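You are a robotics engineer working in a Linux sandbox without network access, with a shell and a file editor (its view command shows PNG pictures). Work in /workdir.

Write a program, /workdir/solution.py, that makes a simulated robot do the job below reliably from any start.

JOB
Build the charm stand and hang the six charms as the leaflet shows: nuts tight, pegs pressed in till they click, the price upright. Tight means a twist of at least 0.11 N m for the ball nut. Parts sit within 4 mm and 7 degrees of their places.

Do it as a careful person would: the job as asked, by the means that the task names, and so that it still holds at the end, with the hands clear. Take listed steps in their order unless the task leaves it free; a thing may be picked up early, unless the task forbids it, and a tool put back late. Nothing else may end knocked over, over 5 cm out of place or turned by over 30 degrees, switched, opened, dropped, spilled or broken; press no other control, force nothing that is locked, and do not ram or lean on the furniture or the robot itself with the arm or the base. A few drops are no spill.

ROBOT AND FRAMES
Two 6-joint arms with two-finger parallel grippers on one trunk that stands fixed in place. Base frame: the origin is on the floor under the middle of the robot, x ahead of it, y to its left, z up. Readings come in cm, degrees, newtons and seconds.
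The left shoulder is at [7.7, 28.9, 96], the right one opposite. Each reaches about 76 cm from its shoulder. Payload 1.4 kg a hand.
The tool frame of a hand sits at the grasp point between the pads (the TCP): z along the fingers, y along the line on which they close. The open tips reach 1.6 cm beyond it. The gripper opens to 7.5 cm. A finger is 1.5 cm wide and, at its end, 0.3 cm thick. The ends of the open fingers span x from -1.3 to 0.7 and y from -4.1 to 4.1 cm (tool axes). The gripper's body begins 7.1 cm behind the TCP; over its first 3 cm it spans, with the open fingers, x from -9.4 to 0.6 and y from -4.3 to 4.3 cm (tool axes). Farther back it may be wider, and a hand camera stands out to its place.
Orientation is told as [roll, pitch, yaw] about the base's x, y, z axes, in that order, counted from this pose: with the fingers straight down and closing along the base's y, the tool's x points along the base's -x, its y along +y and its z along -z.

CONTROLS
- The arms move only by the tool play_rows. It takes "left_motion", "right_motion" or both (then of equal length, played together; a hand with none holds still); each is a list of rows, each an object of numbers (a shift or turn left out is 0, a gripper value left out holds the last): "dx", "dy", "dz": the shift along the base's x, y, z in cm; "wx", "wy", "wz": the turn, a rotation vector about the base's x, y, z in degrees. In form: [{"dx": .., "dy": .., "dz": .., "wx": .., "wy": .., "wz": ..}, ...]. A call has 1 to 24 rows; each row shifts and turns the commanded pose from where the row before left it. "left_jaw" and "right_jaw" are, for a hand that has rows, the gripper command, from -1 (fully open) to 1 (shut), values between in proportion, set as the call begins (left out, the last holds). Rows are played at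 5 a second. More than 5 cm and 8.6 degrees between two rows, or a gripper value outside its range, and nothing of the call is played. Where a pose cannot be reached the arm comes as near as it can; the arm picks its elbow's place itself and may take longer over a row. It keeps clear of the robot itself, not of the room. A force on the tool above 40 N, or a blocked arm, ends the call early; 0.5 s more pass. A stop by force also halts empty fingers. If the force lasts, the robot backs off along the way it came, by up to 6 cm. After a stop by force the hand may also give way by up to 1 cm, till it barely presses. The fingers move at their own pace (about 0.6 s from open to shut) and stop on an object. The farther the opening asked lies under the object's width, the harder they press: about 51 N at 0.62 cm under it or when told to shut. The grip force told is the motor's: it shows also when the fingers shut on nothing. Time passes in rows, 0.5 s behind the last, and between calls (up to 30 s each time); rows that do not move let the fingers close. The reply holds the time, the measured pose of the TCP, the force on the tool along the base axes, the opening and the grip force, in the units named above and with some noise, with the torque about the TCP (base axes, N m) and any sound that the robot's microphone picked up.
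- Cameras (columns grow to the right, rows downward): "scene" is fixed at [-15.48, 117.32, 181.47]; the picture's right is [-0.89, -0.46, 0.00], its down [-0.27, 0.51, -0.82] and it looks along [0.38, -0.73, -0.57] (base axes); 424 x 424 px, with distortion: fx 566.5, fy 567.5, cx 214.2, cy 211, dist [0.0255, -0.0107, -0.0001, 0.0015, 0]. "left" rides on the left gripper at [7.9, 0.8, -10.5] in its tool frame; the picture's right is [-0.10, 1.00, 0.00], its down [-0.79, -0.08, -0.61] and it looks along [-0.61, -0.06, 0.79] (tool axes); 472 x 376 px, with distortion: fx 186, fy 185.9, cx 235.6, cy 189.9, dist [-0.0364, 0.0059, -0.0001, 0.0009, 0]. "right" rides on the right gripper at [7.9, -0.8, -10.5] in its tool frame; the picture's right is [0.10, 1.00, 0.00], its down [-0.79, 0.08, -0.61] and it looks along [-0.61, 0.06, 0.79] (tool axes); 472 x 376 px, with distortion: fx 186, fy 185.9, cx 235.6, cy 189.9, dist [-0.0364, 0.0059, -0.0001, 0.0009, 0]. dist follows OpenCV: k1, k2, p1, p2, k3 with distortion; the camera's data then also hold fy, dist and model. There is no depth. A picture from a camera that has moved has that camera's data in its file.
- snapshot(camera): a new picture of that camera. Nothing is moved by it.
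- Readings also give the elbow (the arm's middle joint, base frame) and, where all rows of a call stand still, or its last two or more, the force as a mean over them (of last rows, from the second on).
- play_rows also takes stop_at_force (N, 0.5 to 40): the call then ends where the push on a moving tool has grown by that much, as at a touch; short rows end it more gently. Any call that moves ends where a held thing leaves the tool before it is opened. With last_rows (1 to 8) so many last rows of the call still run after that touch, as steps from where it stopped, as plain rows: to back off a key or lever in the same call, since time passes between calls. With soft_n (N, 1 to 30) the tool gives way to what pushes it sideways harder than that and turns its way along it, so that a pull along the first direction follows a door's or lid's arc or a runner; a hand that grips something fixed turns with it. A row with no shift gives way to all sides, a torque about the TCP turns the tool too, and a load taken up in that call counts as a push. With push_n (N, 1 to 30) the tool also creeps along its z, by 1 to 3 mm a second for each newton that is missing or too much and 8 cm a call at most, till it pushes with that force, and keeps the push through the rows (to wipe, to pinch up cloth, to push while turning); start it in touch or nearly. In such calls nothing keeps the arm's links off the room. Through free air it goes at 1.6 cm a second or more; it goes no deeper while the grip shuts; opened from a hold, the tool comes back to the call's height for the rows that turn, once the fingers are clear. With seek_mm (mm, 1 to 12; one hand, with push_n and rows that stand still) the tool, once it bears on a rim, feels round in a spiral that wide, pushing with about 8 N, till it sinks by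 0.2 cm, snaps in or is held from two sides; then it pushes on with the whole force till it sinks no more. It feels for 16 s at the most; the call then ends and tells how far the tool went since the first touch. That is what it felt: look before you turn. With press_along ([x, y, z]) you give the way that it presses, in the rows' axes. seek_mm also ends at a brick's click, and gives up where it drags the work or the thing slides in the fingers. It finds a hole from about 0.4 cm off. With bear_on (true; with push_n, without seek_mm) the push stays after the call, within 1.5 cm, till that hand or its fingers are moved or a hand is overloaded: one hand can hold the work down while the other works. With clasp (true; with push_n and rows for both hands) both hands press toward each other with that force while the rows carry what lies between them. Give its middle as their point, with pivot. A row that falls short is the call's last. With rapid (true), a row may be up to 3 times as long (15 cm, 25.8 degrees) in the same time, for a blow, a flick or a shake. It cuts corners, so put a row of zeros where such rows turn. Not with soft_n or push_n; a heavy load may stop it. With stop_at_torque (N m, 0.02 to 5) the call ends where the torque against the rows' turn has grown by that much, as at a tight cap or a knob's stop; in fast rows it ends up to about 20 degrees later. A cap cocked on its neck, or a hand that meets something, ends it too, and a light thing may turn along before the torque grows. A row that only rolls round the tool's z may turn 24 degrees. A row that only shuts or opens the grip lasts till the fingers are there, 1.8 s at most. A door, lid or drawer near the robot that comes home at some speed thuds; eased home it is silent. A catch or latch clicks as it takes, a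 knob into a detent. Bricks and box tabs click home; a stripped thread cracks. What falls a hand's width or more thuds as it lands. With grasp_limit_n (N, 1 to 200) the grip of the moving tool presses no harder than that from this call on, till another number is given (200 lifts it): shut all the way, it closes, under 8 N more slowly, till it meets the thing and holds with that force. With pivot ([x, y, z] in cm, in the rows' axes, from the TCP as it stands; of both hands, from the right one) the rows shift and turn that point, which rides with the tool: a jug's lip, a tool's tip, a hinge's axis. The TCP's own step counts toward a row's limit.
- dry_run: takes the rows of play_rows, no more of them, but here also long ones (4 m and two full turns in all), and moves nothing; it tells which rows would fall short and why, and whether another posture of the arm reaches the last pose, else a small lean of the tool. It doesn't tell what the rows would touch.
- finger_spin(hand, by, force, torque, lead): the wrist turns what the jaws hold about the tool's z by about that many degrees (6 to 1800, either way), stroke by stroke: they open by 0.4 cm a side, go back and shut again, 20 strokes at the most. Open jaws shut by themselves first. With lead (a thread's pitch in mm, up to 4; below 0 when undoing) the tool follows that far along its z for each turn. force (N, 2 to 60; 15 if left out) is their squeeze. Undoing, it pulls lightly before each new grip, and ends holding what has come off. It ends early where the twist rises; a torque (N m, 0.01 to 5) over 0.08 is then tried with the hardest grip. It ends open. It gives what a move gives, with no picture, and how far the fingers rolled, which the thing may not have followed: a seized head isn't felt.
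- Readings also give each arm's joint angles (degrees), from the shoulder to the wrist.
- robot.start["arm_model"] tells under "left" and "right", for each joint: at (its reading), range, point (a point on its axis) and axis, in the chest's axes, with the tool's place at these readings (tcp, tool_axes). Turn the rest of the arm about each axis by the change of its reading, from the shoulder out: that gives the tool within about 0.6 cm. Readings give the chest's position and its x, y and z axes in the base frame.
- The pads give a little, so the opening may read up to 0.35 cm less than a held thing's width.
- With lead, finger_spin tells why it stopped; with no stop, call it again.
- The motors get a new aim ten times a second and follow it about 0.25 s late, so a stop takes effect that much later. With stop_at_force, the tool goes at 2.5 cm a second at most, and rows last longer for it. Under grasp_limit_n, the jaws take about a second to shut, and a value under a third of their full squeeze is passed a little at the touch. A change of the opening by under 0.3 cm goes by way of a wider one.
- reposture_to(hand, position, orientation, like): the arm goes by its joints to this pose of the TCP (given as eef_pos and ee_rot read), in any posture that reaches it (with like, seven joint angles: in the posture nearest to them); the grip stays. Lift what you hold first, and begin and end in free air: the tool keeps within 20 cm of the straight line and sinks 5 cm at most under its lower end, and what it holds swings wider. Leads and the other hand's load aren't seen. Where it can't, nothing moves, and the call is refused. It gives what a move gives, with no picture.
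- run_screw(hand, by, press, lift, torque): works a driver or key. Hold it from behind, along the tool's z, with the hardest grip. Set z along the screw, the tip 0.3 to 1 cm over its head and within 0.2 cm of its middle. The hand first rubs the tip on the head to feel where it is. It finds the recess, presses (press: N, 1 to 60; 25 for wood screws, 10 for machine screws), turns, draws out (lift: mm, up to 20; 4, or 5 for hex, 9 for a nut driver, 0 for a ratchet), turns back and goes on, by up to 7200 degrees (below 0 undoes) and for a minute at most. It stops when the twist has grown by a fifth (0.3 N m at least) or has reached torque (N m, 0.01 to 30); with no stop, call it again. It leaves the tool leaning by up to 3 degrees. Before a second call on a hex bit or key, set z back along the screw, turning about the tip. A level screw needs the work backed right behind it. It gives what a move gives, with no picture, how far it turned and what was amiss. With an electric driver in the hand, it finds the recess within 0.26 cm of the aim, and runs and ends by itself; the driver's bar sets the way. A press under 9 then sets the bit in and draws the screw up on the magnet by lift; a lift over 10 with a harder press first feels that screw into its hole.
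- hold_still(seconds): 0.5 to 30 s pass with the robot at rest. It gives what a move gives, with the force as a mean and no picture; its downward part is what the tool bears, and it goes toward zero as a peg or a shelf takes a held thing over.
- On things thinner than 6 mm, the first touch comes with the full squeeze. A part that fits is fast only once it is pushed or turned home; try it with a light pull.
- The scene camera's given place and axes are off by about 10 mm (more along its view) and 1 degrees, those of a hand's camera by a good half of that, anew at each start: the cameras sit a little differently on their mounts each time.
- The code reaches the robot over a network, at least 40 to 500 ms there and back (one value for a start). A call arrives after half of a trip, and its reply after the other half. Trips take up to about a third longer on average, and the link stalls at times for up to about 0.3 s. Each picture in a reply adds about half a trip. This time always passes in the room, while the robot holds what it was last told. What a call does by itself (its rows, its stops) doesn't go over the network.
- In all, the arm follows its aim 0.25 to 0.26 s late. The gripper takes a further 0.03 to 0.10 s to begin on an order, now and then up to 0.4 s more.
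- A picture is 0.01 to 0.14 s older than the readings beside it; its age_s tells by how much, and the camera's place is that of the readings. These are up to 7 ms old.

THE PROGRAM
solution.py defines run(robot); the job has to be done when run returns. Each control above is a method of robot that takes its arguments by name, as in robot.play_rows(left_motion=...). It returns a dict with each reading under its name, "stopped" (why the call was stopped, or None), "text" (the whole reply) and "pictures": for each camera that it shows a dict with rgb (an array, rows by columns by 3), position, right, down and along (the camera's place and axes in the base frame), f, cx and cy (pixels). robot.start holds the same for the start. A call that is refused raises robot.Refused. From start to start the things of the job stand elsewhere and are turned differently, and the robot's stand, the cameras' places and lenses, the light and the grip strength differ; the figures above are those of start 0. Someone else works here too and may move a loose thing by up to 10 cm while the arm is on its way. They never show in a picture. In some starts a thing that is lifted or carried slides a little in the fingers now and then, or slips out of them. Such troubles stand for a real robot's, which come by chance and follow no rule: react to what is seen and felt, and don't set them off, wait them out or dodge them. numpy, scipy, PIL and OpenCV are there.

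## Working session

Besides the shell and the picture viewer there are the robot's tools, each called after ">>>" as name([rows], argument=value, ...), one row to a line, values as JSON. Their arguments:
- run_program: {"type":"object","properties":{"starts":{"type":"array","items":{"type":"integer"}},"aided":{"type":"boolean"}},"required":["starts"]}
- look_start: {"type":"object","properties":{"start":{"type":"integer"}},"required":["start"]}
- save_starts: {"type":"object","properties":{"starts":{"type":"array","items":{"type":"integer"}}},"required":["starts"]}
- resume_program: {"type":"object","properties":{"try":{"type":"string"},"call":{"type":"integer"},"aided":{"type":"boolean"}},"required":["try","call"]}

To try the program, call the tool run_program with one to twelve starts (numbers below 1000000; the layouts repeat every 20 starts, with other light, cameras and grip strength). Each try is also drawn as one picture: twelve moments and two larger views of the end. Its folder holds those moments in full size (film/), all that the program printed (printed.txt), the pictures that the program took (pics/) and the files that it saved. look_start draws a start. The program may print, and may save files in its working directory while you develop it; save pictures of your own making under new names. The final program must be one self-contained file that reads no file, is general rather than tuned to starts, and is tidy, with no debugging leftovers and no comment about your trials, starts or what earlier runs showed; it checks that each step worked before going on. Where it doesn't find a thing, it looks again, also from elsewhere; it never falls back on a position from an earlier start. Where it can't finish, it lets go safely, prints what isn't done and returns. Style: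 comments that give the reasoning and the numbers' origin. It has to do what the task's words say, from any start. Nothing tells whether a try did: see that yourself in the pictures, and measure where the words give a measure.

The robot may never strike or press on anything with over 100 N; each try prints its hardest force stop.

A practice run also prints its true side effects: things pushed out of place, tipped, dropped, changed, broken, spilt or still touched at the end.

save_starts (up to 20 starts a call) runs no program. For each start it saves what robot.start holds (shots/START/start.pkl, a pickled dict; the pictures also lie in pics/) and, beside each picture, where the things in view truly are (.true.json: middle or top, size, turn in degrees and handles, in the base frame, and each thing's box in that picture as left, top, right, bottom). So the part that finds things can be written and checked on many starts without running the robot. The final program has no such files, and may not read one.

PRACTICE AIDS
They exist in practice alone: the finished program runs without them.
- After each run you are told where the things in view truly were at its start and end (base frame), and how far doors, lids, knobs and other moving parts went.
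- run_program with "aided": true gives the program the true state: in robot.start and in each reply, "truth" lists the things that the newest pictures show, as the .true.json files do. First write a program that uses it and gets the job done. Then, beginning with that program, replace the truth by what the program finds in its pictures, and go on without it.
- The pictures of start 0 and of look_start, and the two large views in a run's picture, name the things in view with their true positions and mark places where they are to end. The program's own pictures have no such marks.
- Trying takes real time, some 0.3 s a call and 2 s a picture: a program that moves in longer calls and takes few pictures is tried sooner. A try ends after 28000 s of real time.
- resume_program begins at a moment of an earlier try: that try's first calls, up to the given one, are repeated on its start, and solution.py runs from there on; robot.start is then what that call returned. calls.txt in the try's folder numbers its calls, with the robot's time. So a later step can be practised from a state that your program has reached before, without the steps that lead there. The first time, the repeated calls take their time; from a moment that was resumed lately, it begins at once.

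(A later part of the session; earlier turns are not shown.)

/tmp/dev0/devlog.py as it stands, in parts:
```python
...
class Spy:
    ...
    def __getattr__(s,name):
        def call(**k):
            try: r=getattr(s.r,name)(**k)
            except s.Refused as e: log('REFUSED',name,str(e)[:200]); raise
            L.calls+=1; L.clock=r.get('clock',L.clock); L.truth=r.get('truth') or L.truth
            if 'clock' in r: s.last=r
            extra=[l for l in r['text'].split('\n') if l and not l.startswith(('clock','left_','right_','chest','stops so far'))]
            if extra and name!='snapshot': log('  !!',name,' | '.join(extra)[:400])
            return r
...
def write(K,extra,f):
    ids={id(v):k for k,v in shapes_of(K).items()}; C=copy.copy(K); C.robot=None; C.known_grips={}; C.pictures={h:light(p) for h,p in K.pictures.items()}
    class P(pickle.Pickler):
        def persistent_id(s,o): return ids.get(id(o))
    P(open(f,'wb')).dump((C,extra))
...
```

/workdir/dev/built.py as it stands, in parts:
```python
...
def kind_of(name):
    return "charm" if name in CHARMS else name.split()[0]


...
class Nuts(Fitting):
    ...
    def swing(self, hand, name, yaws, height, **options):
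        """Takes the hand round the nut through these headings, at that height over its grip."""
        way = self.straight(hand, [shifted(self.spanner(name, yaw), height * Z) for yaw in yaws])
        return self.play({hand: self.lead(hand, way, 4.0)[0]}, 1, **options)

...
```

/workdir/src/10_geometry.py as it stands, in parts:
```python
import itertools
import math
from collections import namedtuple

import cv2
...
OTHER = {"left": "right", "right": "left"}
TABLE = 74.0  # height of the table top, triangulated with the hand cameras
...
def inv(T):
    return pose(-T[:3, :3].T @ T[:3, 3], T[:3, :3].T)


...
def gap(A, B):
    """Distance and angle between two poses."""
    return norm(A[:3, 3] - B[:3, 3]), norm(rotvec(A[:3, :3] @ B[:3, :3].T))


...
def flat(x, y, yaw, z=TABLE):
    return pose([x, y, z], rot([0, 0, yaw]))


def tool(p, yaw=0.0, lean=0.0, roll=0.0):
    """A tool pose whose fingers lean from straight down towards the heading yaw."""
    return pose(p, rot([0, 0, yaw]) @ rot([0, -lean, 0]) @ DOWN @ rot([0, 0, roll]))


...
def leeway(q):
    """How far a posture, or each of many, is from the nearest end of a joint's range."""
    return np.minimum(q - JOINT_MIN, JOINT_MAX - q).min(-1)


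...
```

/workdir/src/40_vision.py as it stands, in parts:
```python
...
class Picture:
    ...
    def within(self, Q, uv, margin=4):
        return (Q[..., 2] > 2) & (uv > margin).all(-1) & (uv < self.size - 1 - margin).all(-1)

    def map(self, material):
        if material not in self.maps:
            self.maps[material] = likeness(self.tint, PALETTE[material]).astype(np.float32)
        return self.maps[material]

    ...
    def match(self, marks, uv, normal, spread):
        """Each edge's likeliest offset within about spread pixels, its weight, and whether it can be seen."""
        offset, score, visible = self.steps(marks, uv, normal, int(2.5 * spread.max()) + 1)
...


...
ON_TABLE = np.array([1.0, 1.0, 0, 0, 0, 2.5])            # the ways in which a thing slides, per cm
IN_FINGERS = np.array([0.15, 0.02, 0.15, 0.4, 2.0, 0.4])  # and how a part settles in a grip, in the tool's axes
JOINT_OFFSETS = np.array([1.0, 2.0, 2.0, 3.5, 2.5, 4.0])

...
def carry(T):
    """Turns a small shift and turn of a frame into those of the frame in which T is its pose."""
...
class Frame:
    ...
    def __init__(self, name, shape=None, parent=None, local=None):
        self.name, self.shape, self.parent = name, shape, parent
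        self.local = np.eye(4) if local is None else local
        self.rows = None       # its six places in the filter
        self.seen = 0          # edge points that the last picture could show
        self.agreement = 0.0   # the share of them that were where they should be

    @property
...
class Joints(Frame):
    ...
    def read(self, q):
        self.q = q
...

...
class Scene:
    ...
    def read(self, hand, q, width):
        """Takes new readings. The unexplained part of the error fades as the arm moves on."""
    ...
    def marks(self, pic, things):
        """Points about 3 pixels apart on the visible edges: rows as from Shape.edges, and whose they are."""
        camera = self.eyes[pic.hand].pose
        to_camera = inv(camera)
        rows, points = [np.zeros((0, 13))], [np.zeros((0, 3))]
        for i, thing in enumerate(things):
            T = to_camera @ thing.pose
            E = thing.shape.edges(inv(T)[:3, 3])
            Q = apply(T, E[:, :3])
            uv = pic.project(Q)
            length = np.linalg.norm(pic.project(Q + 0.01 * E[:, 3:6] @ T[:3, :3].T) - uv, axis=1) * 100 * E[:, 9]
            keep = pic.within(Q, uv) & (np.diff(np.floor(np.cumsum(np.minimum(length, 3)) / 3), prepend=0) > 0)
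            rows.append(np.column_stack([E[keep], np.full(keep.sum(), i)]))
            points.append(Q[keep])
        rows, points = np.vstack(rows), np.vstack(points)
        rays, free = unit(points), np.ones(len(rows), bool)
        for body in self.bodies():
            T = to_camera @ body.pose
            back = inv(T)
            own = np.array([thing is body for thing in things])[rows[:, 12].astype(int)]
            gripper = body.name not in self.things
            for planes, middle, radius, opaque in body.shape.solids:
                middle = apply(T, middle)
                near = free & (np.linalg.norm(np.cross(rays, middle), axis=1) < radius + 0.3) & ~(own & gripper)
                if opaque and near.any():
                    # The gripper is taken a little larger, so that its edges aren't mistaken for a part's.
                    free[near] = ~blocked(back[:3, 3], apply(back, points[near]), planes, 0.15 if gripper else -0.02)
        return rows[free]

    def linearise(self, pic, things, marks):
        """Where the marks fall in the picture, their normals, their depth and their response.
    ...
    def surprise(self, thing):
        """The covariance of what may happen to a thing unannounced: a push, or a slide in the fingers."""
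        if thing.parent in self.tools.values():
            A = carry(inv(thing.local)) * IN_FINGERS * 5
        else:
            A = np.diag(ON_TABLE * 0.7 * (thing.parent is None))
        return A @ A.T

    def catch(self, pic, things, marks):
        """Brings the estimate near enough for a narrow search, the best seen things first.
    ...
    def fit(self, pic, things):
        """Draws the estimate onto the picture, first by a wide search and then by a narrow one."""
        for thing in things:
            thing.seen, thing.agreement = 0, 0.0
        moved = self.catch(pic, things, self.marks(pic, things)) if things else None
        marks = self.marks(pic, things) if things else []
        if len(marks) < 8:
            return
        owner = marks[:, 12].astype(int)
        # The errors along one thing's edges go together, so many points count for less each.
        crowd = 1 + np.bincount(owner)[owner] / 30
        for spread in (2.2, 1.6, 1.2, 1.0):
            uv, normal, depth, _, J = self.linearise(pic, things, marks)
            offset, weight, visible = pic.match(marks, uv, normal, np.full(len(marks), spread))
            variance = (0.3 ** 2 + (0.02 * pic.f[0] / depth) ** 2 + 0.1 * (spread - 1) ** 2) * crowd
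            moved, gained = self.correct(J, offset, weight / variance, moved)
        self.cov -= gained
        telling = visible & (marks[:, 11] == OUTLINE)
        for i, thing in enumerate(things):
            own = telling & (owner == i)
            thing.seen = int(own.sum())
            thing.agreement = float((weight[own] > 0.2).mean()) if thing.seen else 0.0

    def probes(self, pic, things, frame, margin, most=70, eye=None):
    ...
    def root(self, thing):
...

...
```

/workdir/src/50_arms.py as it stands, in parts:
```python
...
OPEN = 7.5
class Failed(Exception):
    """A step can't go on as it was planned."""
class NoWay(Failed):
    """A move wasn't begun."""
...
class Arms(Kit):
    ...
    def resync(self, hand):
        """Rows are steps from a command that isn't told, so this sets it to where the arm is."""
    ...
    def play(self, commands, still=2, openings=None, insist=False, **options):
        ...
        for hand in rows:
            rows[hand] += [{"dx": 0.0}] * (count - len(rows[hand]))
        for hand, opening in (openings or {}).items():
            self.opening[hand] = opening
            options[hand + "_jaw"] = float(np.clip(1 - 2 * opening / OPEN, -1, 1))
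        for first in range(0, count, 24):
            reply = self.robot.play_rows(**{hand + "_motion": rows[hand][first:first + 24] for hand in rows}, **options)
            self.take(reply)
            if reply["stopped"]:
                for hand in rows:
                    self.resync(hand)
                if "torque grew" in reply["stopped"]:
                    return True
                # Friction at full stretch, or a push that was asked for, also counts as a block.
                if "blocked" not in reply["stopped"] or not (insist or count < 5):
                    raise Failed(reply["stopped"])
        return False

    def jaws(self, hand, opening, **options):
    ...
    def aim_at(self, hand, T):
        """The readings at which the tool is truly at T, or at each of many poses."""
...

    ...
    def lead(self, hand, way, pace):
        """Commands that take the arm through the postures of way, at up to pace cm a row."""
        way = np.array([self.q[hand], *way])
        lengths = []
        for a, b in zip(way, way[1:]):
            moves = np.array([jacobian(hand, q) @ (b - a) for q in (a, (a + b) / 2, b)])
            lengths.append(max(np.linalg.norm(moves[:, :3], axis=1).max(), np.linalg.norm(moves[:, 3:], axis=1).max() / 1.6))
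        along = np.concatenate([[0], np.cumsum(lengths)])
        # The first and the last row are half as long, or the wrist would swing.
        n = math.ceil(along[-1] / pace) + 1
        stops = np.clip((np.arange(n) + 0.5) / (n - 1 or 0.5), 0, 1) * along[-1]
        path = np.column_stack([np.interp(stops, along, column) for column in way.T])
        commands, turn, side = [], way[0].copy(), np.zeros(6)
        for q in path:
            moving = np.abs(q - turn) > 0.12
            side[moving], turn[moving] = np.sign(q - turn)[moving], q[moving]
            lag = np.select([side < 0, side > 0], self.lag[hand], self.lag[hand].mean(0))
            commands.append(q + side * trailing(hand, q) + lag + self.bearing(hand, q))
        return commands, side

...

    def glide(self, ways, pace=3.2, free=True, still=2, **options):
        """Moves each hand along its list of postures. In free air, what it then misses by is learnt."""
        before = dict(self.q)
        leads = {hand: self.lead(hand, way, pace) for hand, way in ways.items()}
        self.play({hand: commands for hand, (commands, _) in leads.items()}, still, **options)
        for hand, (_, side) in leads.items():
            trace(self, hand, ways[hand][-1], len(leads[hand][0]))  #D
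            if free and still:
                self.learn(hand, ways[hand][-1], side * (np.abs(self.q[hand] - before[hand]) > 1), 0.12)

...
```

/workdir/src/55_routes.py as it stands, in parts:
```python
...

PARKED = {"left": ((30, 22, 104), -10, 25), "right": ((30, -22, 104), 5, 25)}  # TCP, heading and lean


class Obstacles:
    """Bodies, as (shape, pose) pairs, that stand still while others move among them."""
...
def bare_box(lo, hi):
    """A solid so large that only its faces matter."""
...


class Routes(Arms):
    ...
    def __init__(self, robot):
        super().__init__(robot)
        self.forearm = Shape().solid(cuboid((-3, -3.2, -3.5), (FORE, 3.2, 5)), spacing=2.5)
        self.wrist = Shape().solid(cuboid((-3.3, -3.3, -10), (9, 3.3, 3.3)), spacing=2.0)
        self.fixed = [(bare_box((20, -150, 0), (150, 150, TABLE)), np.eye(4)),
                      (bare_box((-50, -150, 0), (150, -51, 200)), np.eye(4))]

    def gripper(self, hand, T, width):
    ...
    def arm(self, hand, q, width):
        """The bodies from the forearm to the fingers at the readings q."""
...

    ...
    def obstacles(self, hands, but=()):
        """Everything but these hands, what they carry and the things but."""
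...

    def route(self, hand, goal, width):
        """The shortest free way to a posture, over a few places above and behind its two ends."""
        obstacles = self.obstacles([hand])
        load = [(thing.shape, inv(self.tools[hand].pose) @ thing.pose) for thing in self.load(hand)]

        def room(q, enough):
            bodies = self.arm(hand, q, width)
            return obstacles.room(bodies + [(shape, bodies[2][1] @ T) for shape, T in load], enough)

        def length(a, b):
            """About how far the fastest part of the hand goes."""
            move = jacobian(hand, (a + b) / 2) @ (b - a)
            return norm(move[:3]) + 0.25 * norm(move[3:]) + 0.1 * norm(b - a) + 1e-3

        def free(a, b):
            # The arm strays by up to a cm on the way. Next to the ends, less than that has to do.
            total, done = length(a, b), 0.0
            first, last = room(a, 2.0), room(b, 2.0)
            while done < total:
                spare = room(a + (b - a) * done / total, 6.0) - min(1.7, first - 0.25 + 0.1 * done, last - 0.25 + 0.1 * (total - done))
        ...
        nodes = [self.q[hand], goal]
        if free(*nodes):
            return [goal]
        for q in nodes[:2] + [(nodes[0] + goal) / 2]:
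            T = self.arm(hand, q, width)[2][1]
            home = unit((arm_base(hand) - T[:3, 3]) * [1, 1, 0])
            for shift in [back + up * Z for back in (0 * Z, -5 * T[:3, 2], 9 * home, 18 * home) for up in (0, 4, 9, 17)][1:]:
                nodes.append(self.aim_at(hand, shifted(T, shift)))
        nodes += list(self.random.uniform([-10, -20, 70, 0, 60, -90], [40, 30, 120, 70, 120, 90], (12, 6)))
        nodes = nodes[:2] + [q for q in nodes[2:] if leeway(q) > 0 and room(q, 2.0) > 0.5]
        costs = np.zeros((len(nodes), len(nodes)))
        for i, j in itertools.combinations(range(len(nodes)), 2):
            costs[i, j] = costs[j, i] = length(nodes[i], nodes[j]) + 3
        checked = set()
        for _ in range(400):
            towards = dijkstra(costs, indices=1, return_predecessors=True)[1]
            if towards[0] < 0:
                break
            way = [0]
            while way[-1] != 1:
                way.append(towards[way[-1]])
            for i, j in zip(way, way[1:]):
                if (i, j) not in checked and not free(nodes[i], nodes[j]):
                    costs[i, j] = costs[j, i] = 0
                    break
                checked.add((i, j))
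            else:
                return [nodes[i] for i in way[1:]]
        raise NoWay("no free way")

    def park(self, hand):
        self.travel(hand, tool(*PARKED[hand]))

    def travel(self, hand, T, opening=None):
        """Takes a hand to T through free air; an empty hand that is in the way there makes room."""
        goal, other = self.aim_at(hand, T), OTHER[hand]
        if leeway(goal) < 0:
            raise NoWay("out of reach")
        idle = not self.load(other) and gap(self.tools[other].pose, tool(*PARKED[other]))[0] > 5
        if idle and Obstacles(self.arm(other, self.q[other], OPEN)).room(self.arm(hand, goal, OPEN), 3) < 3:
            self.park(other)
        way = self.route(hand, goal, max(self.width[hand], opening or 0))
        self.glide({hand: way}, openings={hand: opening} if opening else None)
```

```bash
cd /workdir; cp -r src /tmp/src_030; python3 - <<'EOF'
import re
def sub(f,a,b,n=1):
    s=open(f).read(); assert s.count(a)>=1,(f,a[:60]); 
    if n==1: assert s.count(a)==1,(f,'multi',a[:60])
    open(f,'w').write(s.replace(a,b))
f='src/50_arms.py'
sub(f,'''            if reply["stopped"]:
                for hand in rows:
                    self.resync(hand)
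                if "torque grew" in reply["stopped"]:
                    return True
                # Friction at full stretch, or a push that was asked for, also counts as a block.
                if "blocked" not in reply["stopped"] or not (insist or count < 5):
                    raise Failed(reply["stopped"])
        return False
''','''            stopped = reply["stopped"] or ""
            short = max(map(float, re.findall(r"short by ([0-9.]+) cm", reply["text"])), default=None)
            if stopped or short is not None:
                for hand in rows:
                    self.resync(hand)
                if "torque grew" in stopped:
                    return True
                # Friction at full stretch, or a push that was asked for, also counts as a block.
                harmless = not stopped or "blocked" in stopped
                if not (harmless and (insist or count < 5) or not stopped and short < 1 and first + 24 >= count):
                    raise Failed(stopped or "the arm falls short")
        return False
''')
sub(f,'''        # The first and the last row are half as long, or the wrist would swing.
        n = math.ceil(along[-1] / pace) + 1
        stops = np.clip((np.arange(n) + 0.5) / (n - 1 or 0.5), 0, 1) * along[-1]
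''','''        # The rows grow and shrink by 1 cm at a time, or the soft wrist would swing.
        for n in itertools.count(1):
            strides = np.minimum(np.minimum(np.arange(n), np.arange(n)[::-1]) + min(pace, 1.4) / 2, pace)
            if strides.sum() >= along[-1] - 0.3:
                break
        stops = np.cumsum(strides) * along[-1] / strides.sum()
''')
sub(f,'''    def glide(self, ways, pace=3.2, free=True''','''    def glide(self, ways, pace=3.8, free=True''')
sub('src/10_geometry.py','import math\n','import math\nimport re\n')

f='src/55_routes.py'
sub(f,'''PARKED = {"left": ((30, 22, 104), -10, 25), "right": ((30, -22, 104), 5, 25)}  # TCP, heading and lean
''','''PARKED = {"left": ((28, 35, 104), -25, 28), "right": ((28, -35, 104), 25, 28)}  # TCP, heading and lean
''')
sub(f,'''        self.fixed = [(bare_box((20, -150, 0), (150, 150, TABLE)), np.eye(4)),
                      (bare_box((-50, -150, 0), (150, -51, 200)), np.eye(4))]
''','''        self.fixed = []
        self.furnish(0)

    def furnish(self, angle):
        """Enters the table, and the wall at its right end, as turned by that angle about the robot."""
        room = flat(0, 0, angle, 0)
        self.fixed[:2] = [(bare_box((20, -150, 0), (150, 150, TABLE)), room), (bare_box((-50, -150, 0), (150, -51, 200)), room)]
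''')
sub(f,'''        obstacles = self.obstacles([hand])
        load = [(thing.shape, inv(self.tools[hand].pose) @ thing.pose) for thing in self.load(hand)]

        def room(q, enough):
            bodies = self.arm(hand, q, width)
            return obstacles.room(bodies + [(shape, bodies[2][1] @ T) for shape, T in load], enough)
''','''        obstacles = self.obstacles([hand])
        other = Obstacles(self.arm(OTHER[hand], self.q[OTHER[hand]], self.width[OTHER[hand]]))
        load = [(thing.shape, inv(self.tools[hand].pose) @ thing.pose) for thing in self.load(hand)]

        def room(q, enough):
            """The robot holds a row back that comes near its other arm, so that gets more room."""
            bodies = self.arm(hand, q, width)
            least = obstacles.room(bodies + [(shape, bodies[2][1] @ T) for shape, T in load], enough)
            return min(least, other.room(bodies, least + 1.5) - 1.5)
''')
sub(f,'''        nodes += list(self.random.uniform([-10, -20, 70, 0, 60, -90], [40, 30, 120, 70, 120, 90], (12, 6)))
        nodes = nodes[:2] + [q for q in nodes[2:] if leeway(q) > 0 and room(q, 2.0) > 0.5]
''','''            nodes += [q + step for step in self.random.normal(size=(scatter, 6)) * [8, 8, 12, 15, 12, 20] - [0, 8, 0, 0, 0, 0]]
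        nodes += list(self.random.uniform([-10, -20, 70, 0, 60, -90], [40, 30, 120, 70, 120, 90], (12, 6)))
        least = min(0.5, room(nodes[0], 2.0), room(goal, 2.0))
        nodes = nodes[:2] + [q for q in nodes[2:] if leeway(q) > 0 and room(q, 2.0) > least]
''')
sub(f,'''    def route(self, hand, goal, width):
        """The shortest free way to a posture, over a few places above and behind its two ends."""''','''    def route(self, hand, goal, width, scatter=0):
        """The shortest free way to a posture, over places above and behind its two ends and scattered round them."""''')
sub(f,'''                return [nodes[i] for i in way[1:]]
        raise NoWay("no free way")
''','''                return [nodes[i] for i in way[1:]]
        if not scatter:
            return self.route(hand, goal, width, 25)
        raise NoWay("no free way")
''')
s=open(f).read(); i=s.index('    def park(self, hand):')
open(f,'w').write(s[:i]+'''    def park(self, hand):
        if gap(self.tools[hand].pose, tool(*PARKED[hand]))[0] > 4:
            self.glide({hand: self.route(hand, self.aim_at(hand, tool(*PARKED[hand])), self.width[hand])})

    def travel(self, hand, T, opening=None):
        """Takes a hand to T through free air; an empty hand that is in the way makes room."""
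        goal, other, width = self.aim_at(hand, T), OTHER[hand], max(self.width[hand], opening or 0)
        if leeway(goal) < 0:
            raise NoWay("out of reach")
        if not self.load(other) and other not in self.busy:
            idle = Obstacles(self.arm(other, self.q[other], OPEN))
            if any(idle.room(self.arm(hand, goal + share * (self.q[hand] - goal), OPEN), 5) < 5 for share in np.arange(0, 0.9, 0.2)):
                self.park(other)
        self.glide({hand: self.route(hand, goal, width)}, openings={hand: opening} if opening else None)
        if gap(self.tools[hand].pose, T)[0] > 1.5:
            self.resync(hand)
            self.glide({hand: [goal]}, 1.2)
''')
sub(f,'''        self.fixed = []
''','''        self.busy = set()  # the empty hands that have to stay where they are
        self.fixed = []
''')

f='src/40_vision.py'
sub(f,'''        self.seen = 0          # edge points that the last picture could show
        self.agreement = 0.0   # the share of them that were where they should be
''','''        # For edges across x and across y: how many of their points the last picture could show,
        # and how many of those were where they should be.
        self.tally = np.zeros((2, 2), int)

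    @property
    def seen(self):
        return self.tally[0].sum()

    @property
    def agreement(self):
        return self.tally[1].sum() / max(self.seen, 1)
''')
sub(f,'''            thing.seen, thing.agreement = 0, 0.0
''','''            thing.tally = np.zeros((2, 2), int)
''')
sub(f,'''            uv, normal, depth, _, J = self.linearise(pic, things, marks)
            offset, weight, visible = pic.match(marks, uv, normal, np.full(len(marks), spread))
''','''            uv, normal, depth, G, J = self.linearise(pic, things, marks)
            offset, weight, visible = pic.match(marks, uv, normal, np.hypot(spread, 0.04 * pic.f[0] / depth))
''')
sub(f,'''            thing.seen = int(own.sum())
            thing.agreement = float((weight[own] > 0.2).mean()) if thing.seen else 0.0
''','''            axes = (inv(self.eyes[pic.hand].pose) @ self.root(thing).pose)[:3, :2]
            across = np.abs(G[own, :3] @ axes).argmax(1)
            thing.tally = np.array([np.bincount(k, minlength=2) for k in (across, across[weight[own] > 0.2])])
''')
sub(f,'''            keep = pic.within(Q, uv) & (np.diff(np.floor(np.cumsum(np.minimum(length, 3)) / 3), prepend=0) > 0)
''','''            keep = pic.within(Q, uv) & (np.diff(np.floor(np.cumsum(np.minimum(length, 3)) / 3), prepend=0) > 0)
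            keep &= Q[:, 2] > 6  # nearer than that, a millimetre is more than the search reaches
''')
sub(f,'''        """The covariance of what may happen to a thing unannounced: a push, or a slide in the fingers."""
        if thing.parent in self.tools.values():
            A = carry(inv(thing.local)) * IN_FINGERS * 5
        else:
            A = np.diag(ON_TABLE * 0.7 * (thing.parent is None))
''','''        """The covariance of what may happen to a thing unannounced: a push, or a slide in the fingers."""
        if thing.parent in self.tools.values():
            A = carry(inv(thing.local)) * IN_FINGERS * 5
        elif thing.parent is None:
            A = np.diag(ON_TABLE * 0.7)
        else:
            A = np.diag(SHIFTY.get((kind_of(thing.name), thing.parent.name), np.zeros(6)))
''')
sub(f,'''JOINT_OFFSETS =''','''# Pegs slide in the grooves of their rack, and the rail sways on the loose posts.
SHIFTY = {("peg", "peg rack"): [0.6, 0, 0, 0, 0, 0], ("rail", "plinth"): [0.4, 0.25, 0.1, 0.1, 1.5, 0.8]}
JOINT_OFFSETS =''')
EOF
sed -i "s/if l and not l.startswith(('clock','left_','right_','chest','stops so far'))\]/if l and not l.startswith(('clock','left_','right_','chest','stops so far')) and 'joints allow' not in l]/" dev/devlog.py; grep -n "extra=" dev/devlog.py
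```

```text
32:            extra=[l for l in r['text'].split('\n') if l and not l.startswith(('clock','left_','right_','chest','stops so far')) and 'joints allow' not in l]
49:    K,extra=U(open(f,'rb')).load(); K.__class__=type(fresh)
```

```bash
cd /workdir; for r in 030_start2 030_start7; do grep -h "STROKE" runs/$r/log.txt | awk '$5>2050' | sed 's/STROKE //; s/^\[[0-9|]*\] //' | python3 -c "
import sys,re
for l in sys.stdin:
    m=re.match(r'(nut \d) (\d+) (\S+) (\S+) (\S+) (\[.*?\]) (\S+) (\[.*?\]) (\[.*\])',l); n=eval(m[8]); p=eval(m[9])
    print(m[1],m[2],m[3],m[4],m[5],m[6],[(x[2],x[3]) for x in n if x[2]>85],p[0][:2] if p else '',p[0][3] if p else '')
"; echo; done | cut -c1-130
```

```text
nut 1 2135 50.71 True 2.47 [0.04, 0.02, 0.01] [(91.9, -116.0)] (58.9, -4.0) -93.0
nut 1 2186 88.75 False 2.21 [-0.01, -0.02, 0.16] [(91.9, -120.0)] (58.6, -2.6) -95.0
nut 1 2274 12.91 True 2.5 [0.01, 0.01, -0.02] [(91.9, -121.0)] (57.9, -1.9) -97.0
nut 1 2287 87.91 False 2.45 [0.03, -0.05, 0.08] [(91.9, -146.0)] (56.4, -0.2) -108.0
nut 1 2375 90.88 False 2.14 [-0.02, -0.03, 0.02] [(91.9, -143.0)] (56.2, 0.5) -108.0
nut 1 2466 27.32 True 2.42 [0.09, -0.05, 0.04] [(91.8, -146.0)] (56.2, 0.5) -108.0
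nut 1 2493 91.65 False 2.11 [0.0, -0.01, 0.04] [(91.9, -143.0)] (56.2, 0.7) -107.0
nut 1 2585 91.01 False 2.16 [-0.01, -0.04, 0.04] [(91.9, -143.0)] (56.2, 0.7) -107.0
nut 1 2676 17.82 True 2.35 [0.04, -0.02, 0.07] [(91.9, -145.0)] (56.2, 0.6) -107.0
nut 1 2694 91.42 False 2.16 [-0.05, 0.0, 0.1] [(91.9, -144.0)] (56.1, 0.7) -107.0
nut 1 2785 20.88 True 2.35 [0.06, -0.02, 0.05] [(91.9, -147.0)] (56.0, 0.8) -108.0
nut 1 2806 19.31 True 2.35 [-0.05, -0.05, 0.07] [(91.9, -147.0)] (56.0, 0.8) -108.0
nut 0 2059 89.47 False 2.42 [-0.03, 0.02, 0.09] [(91.8, -146.0), (91.9, -86.0)] (56.0, 0.8) -108.0
nut 0 2149 89.62 False 2.35 [-0.08, -0.01, 0.17] [(91.9, -147.0), (91.9, -124.0)] (55.9, 0.8) -108.0
nut 0 2239 13.08 True 2.47 [0.03, 0.02, 0.04] [(91.9, -148.0), (91.9, -128.0)] (55.8, 0.8) -110.0
nut 0 2252 16.52 True 2.47 [-0.03, -0.02, 0.0] [(91.9, -150.0), (91.9, -132.0)] (55.5, 0.9) -112.0

nut 0 2053 89.4 False 2.4 [0.0, -0.05, 0.03] [(91.9, 57.0)] (59.5, -3.1) -98.0
nut 0 2142 88.3 False 2.46 [-0.01, -0.03, 0.22] [(91.8, -18.0)] (59.2, -2.6) -102.0
nut 0 2231 89.12 False 2.27 [0.01, -0.05, 0.09] [(91.9, -18.0)] (58.9, -1.6) -103.0
nut 0 2320 89.41 False 2.27 [0.0, -0.04, 0.2] [(91.9, -21.0)] (58.6, -0.7) -104.0
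nut 0 2409 5.98 True 2.5 [0.04, -0.03, 0.01] [(92.0, -23.0)] (57.8, -0.2) -107.0
nut 0 2415 87.19 False 2.4 [-0.02, -0.05, 0.27] [(91.9, -32.0)] (57.9, 0.4) -112.0
nut 0 2502 6.98 True 2.43 [-0.04, 0.02, -0.03] [(92.0, -33.0)] (57.0, 1.0) -115.0
nut 0 2509 10.52 True 2.43 [0.0, 0.02, 0.04] [(92.0, -36.0)] (57.0, 1.0) -115.0
```

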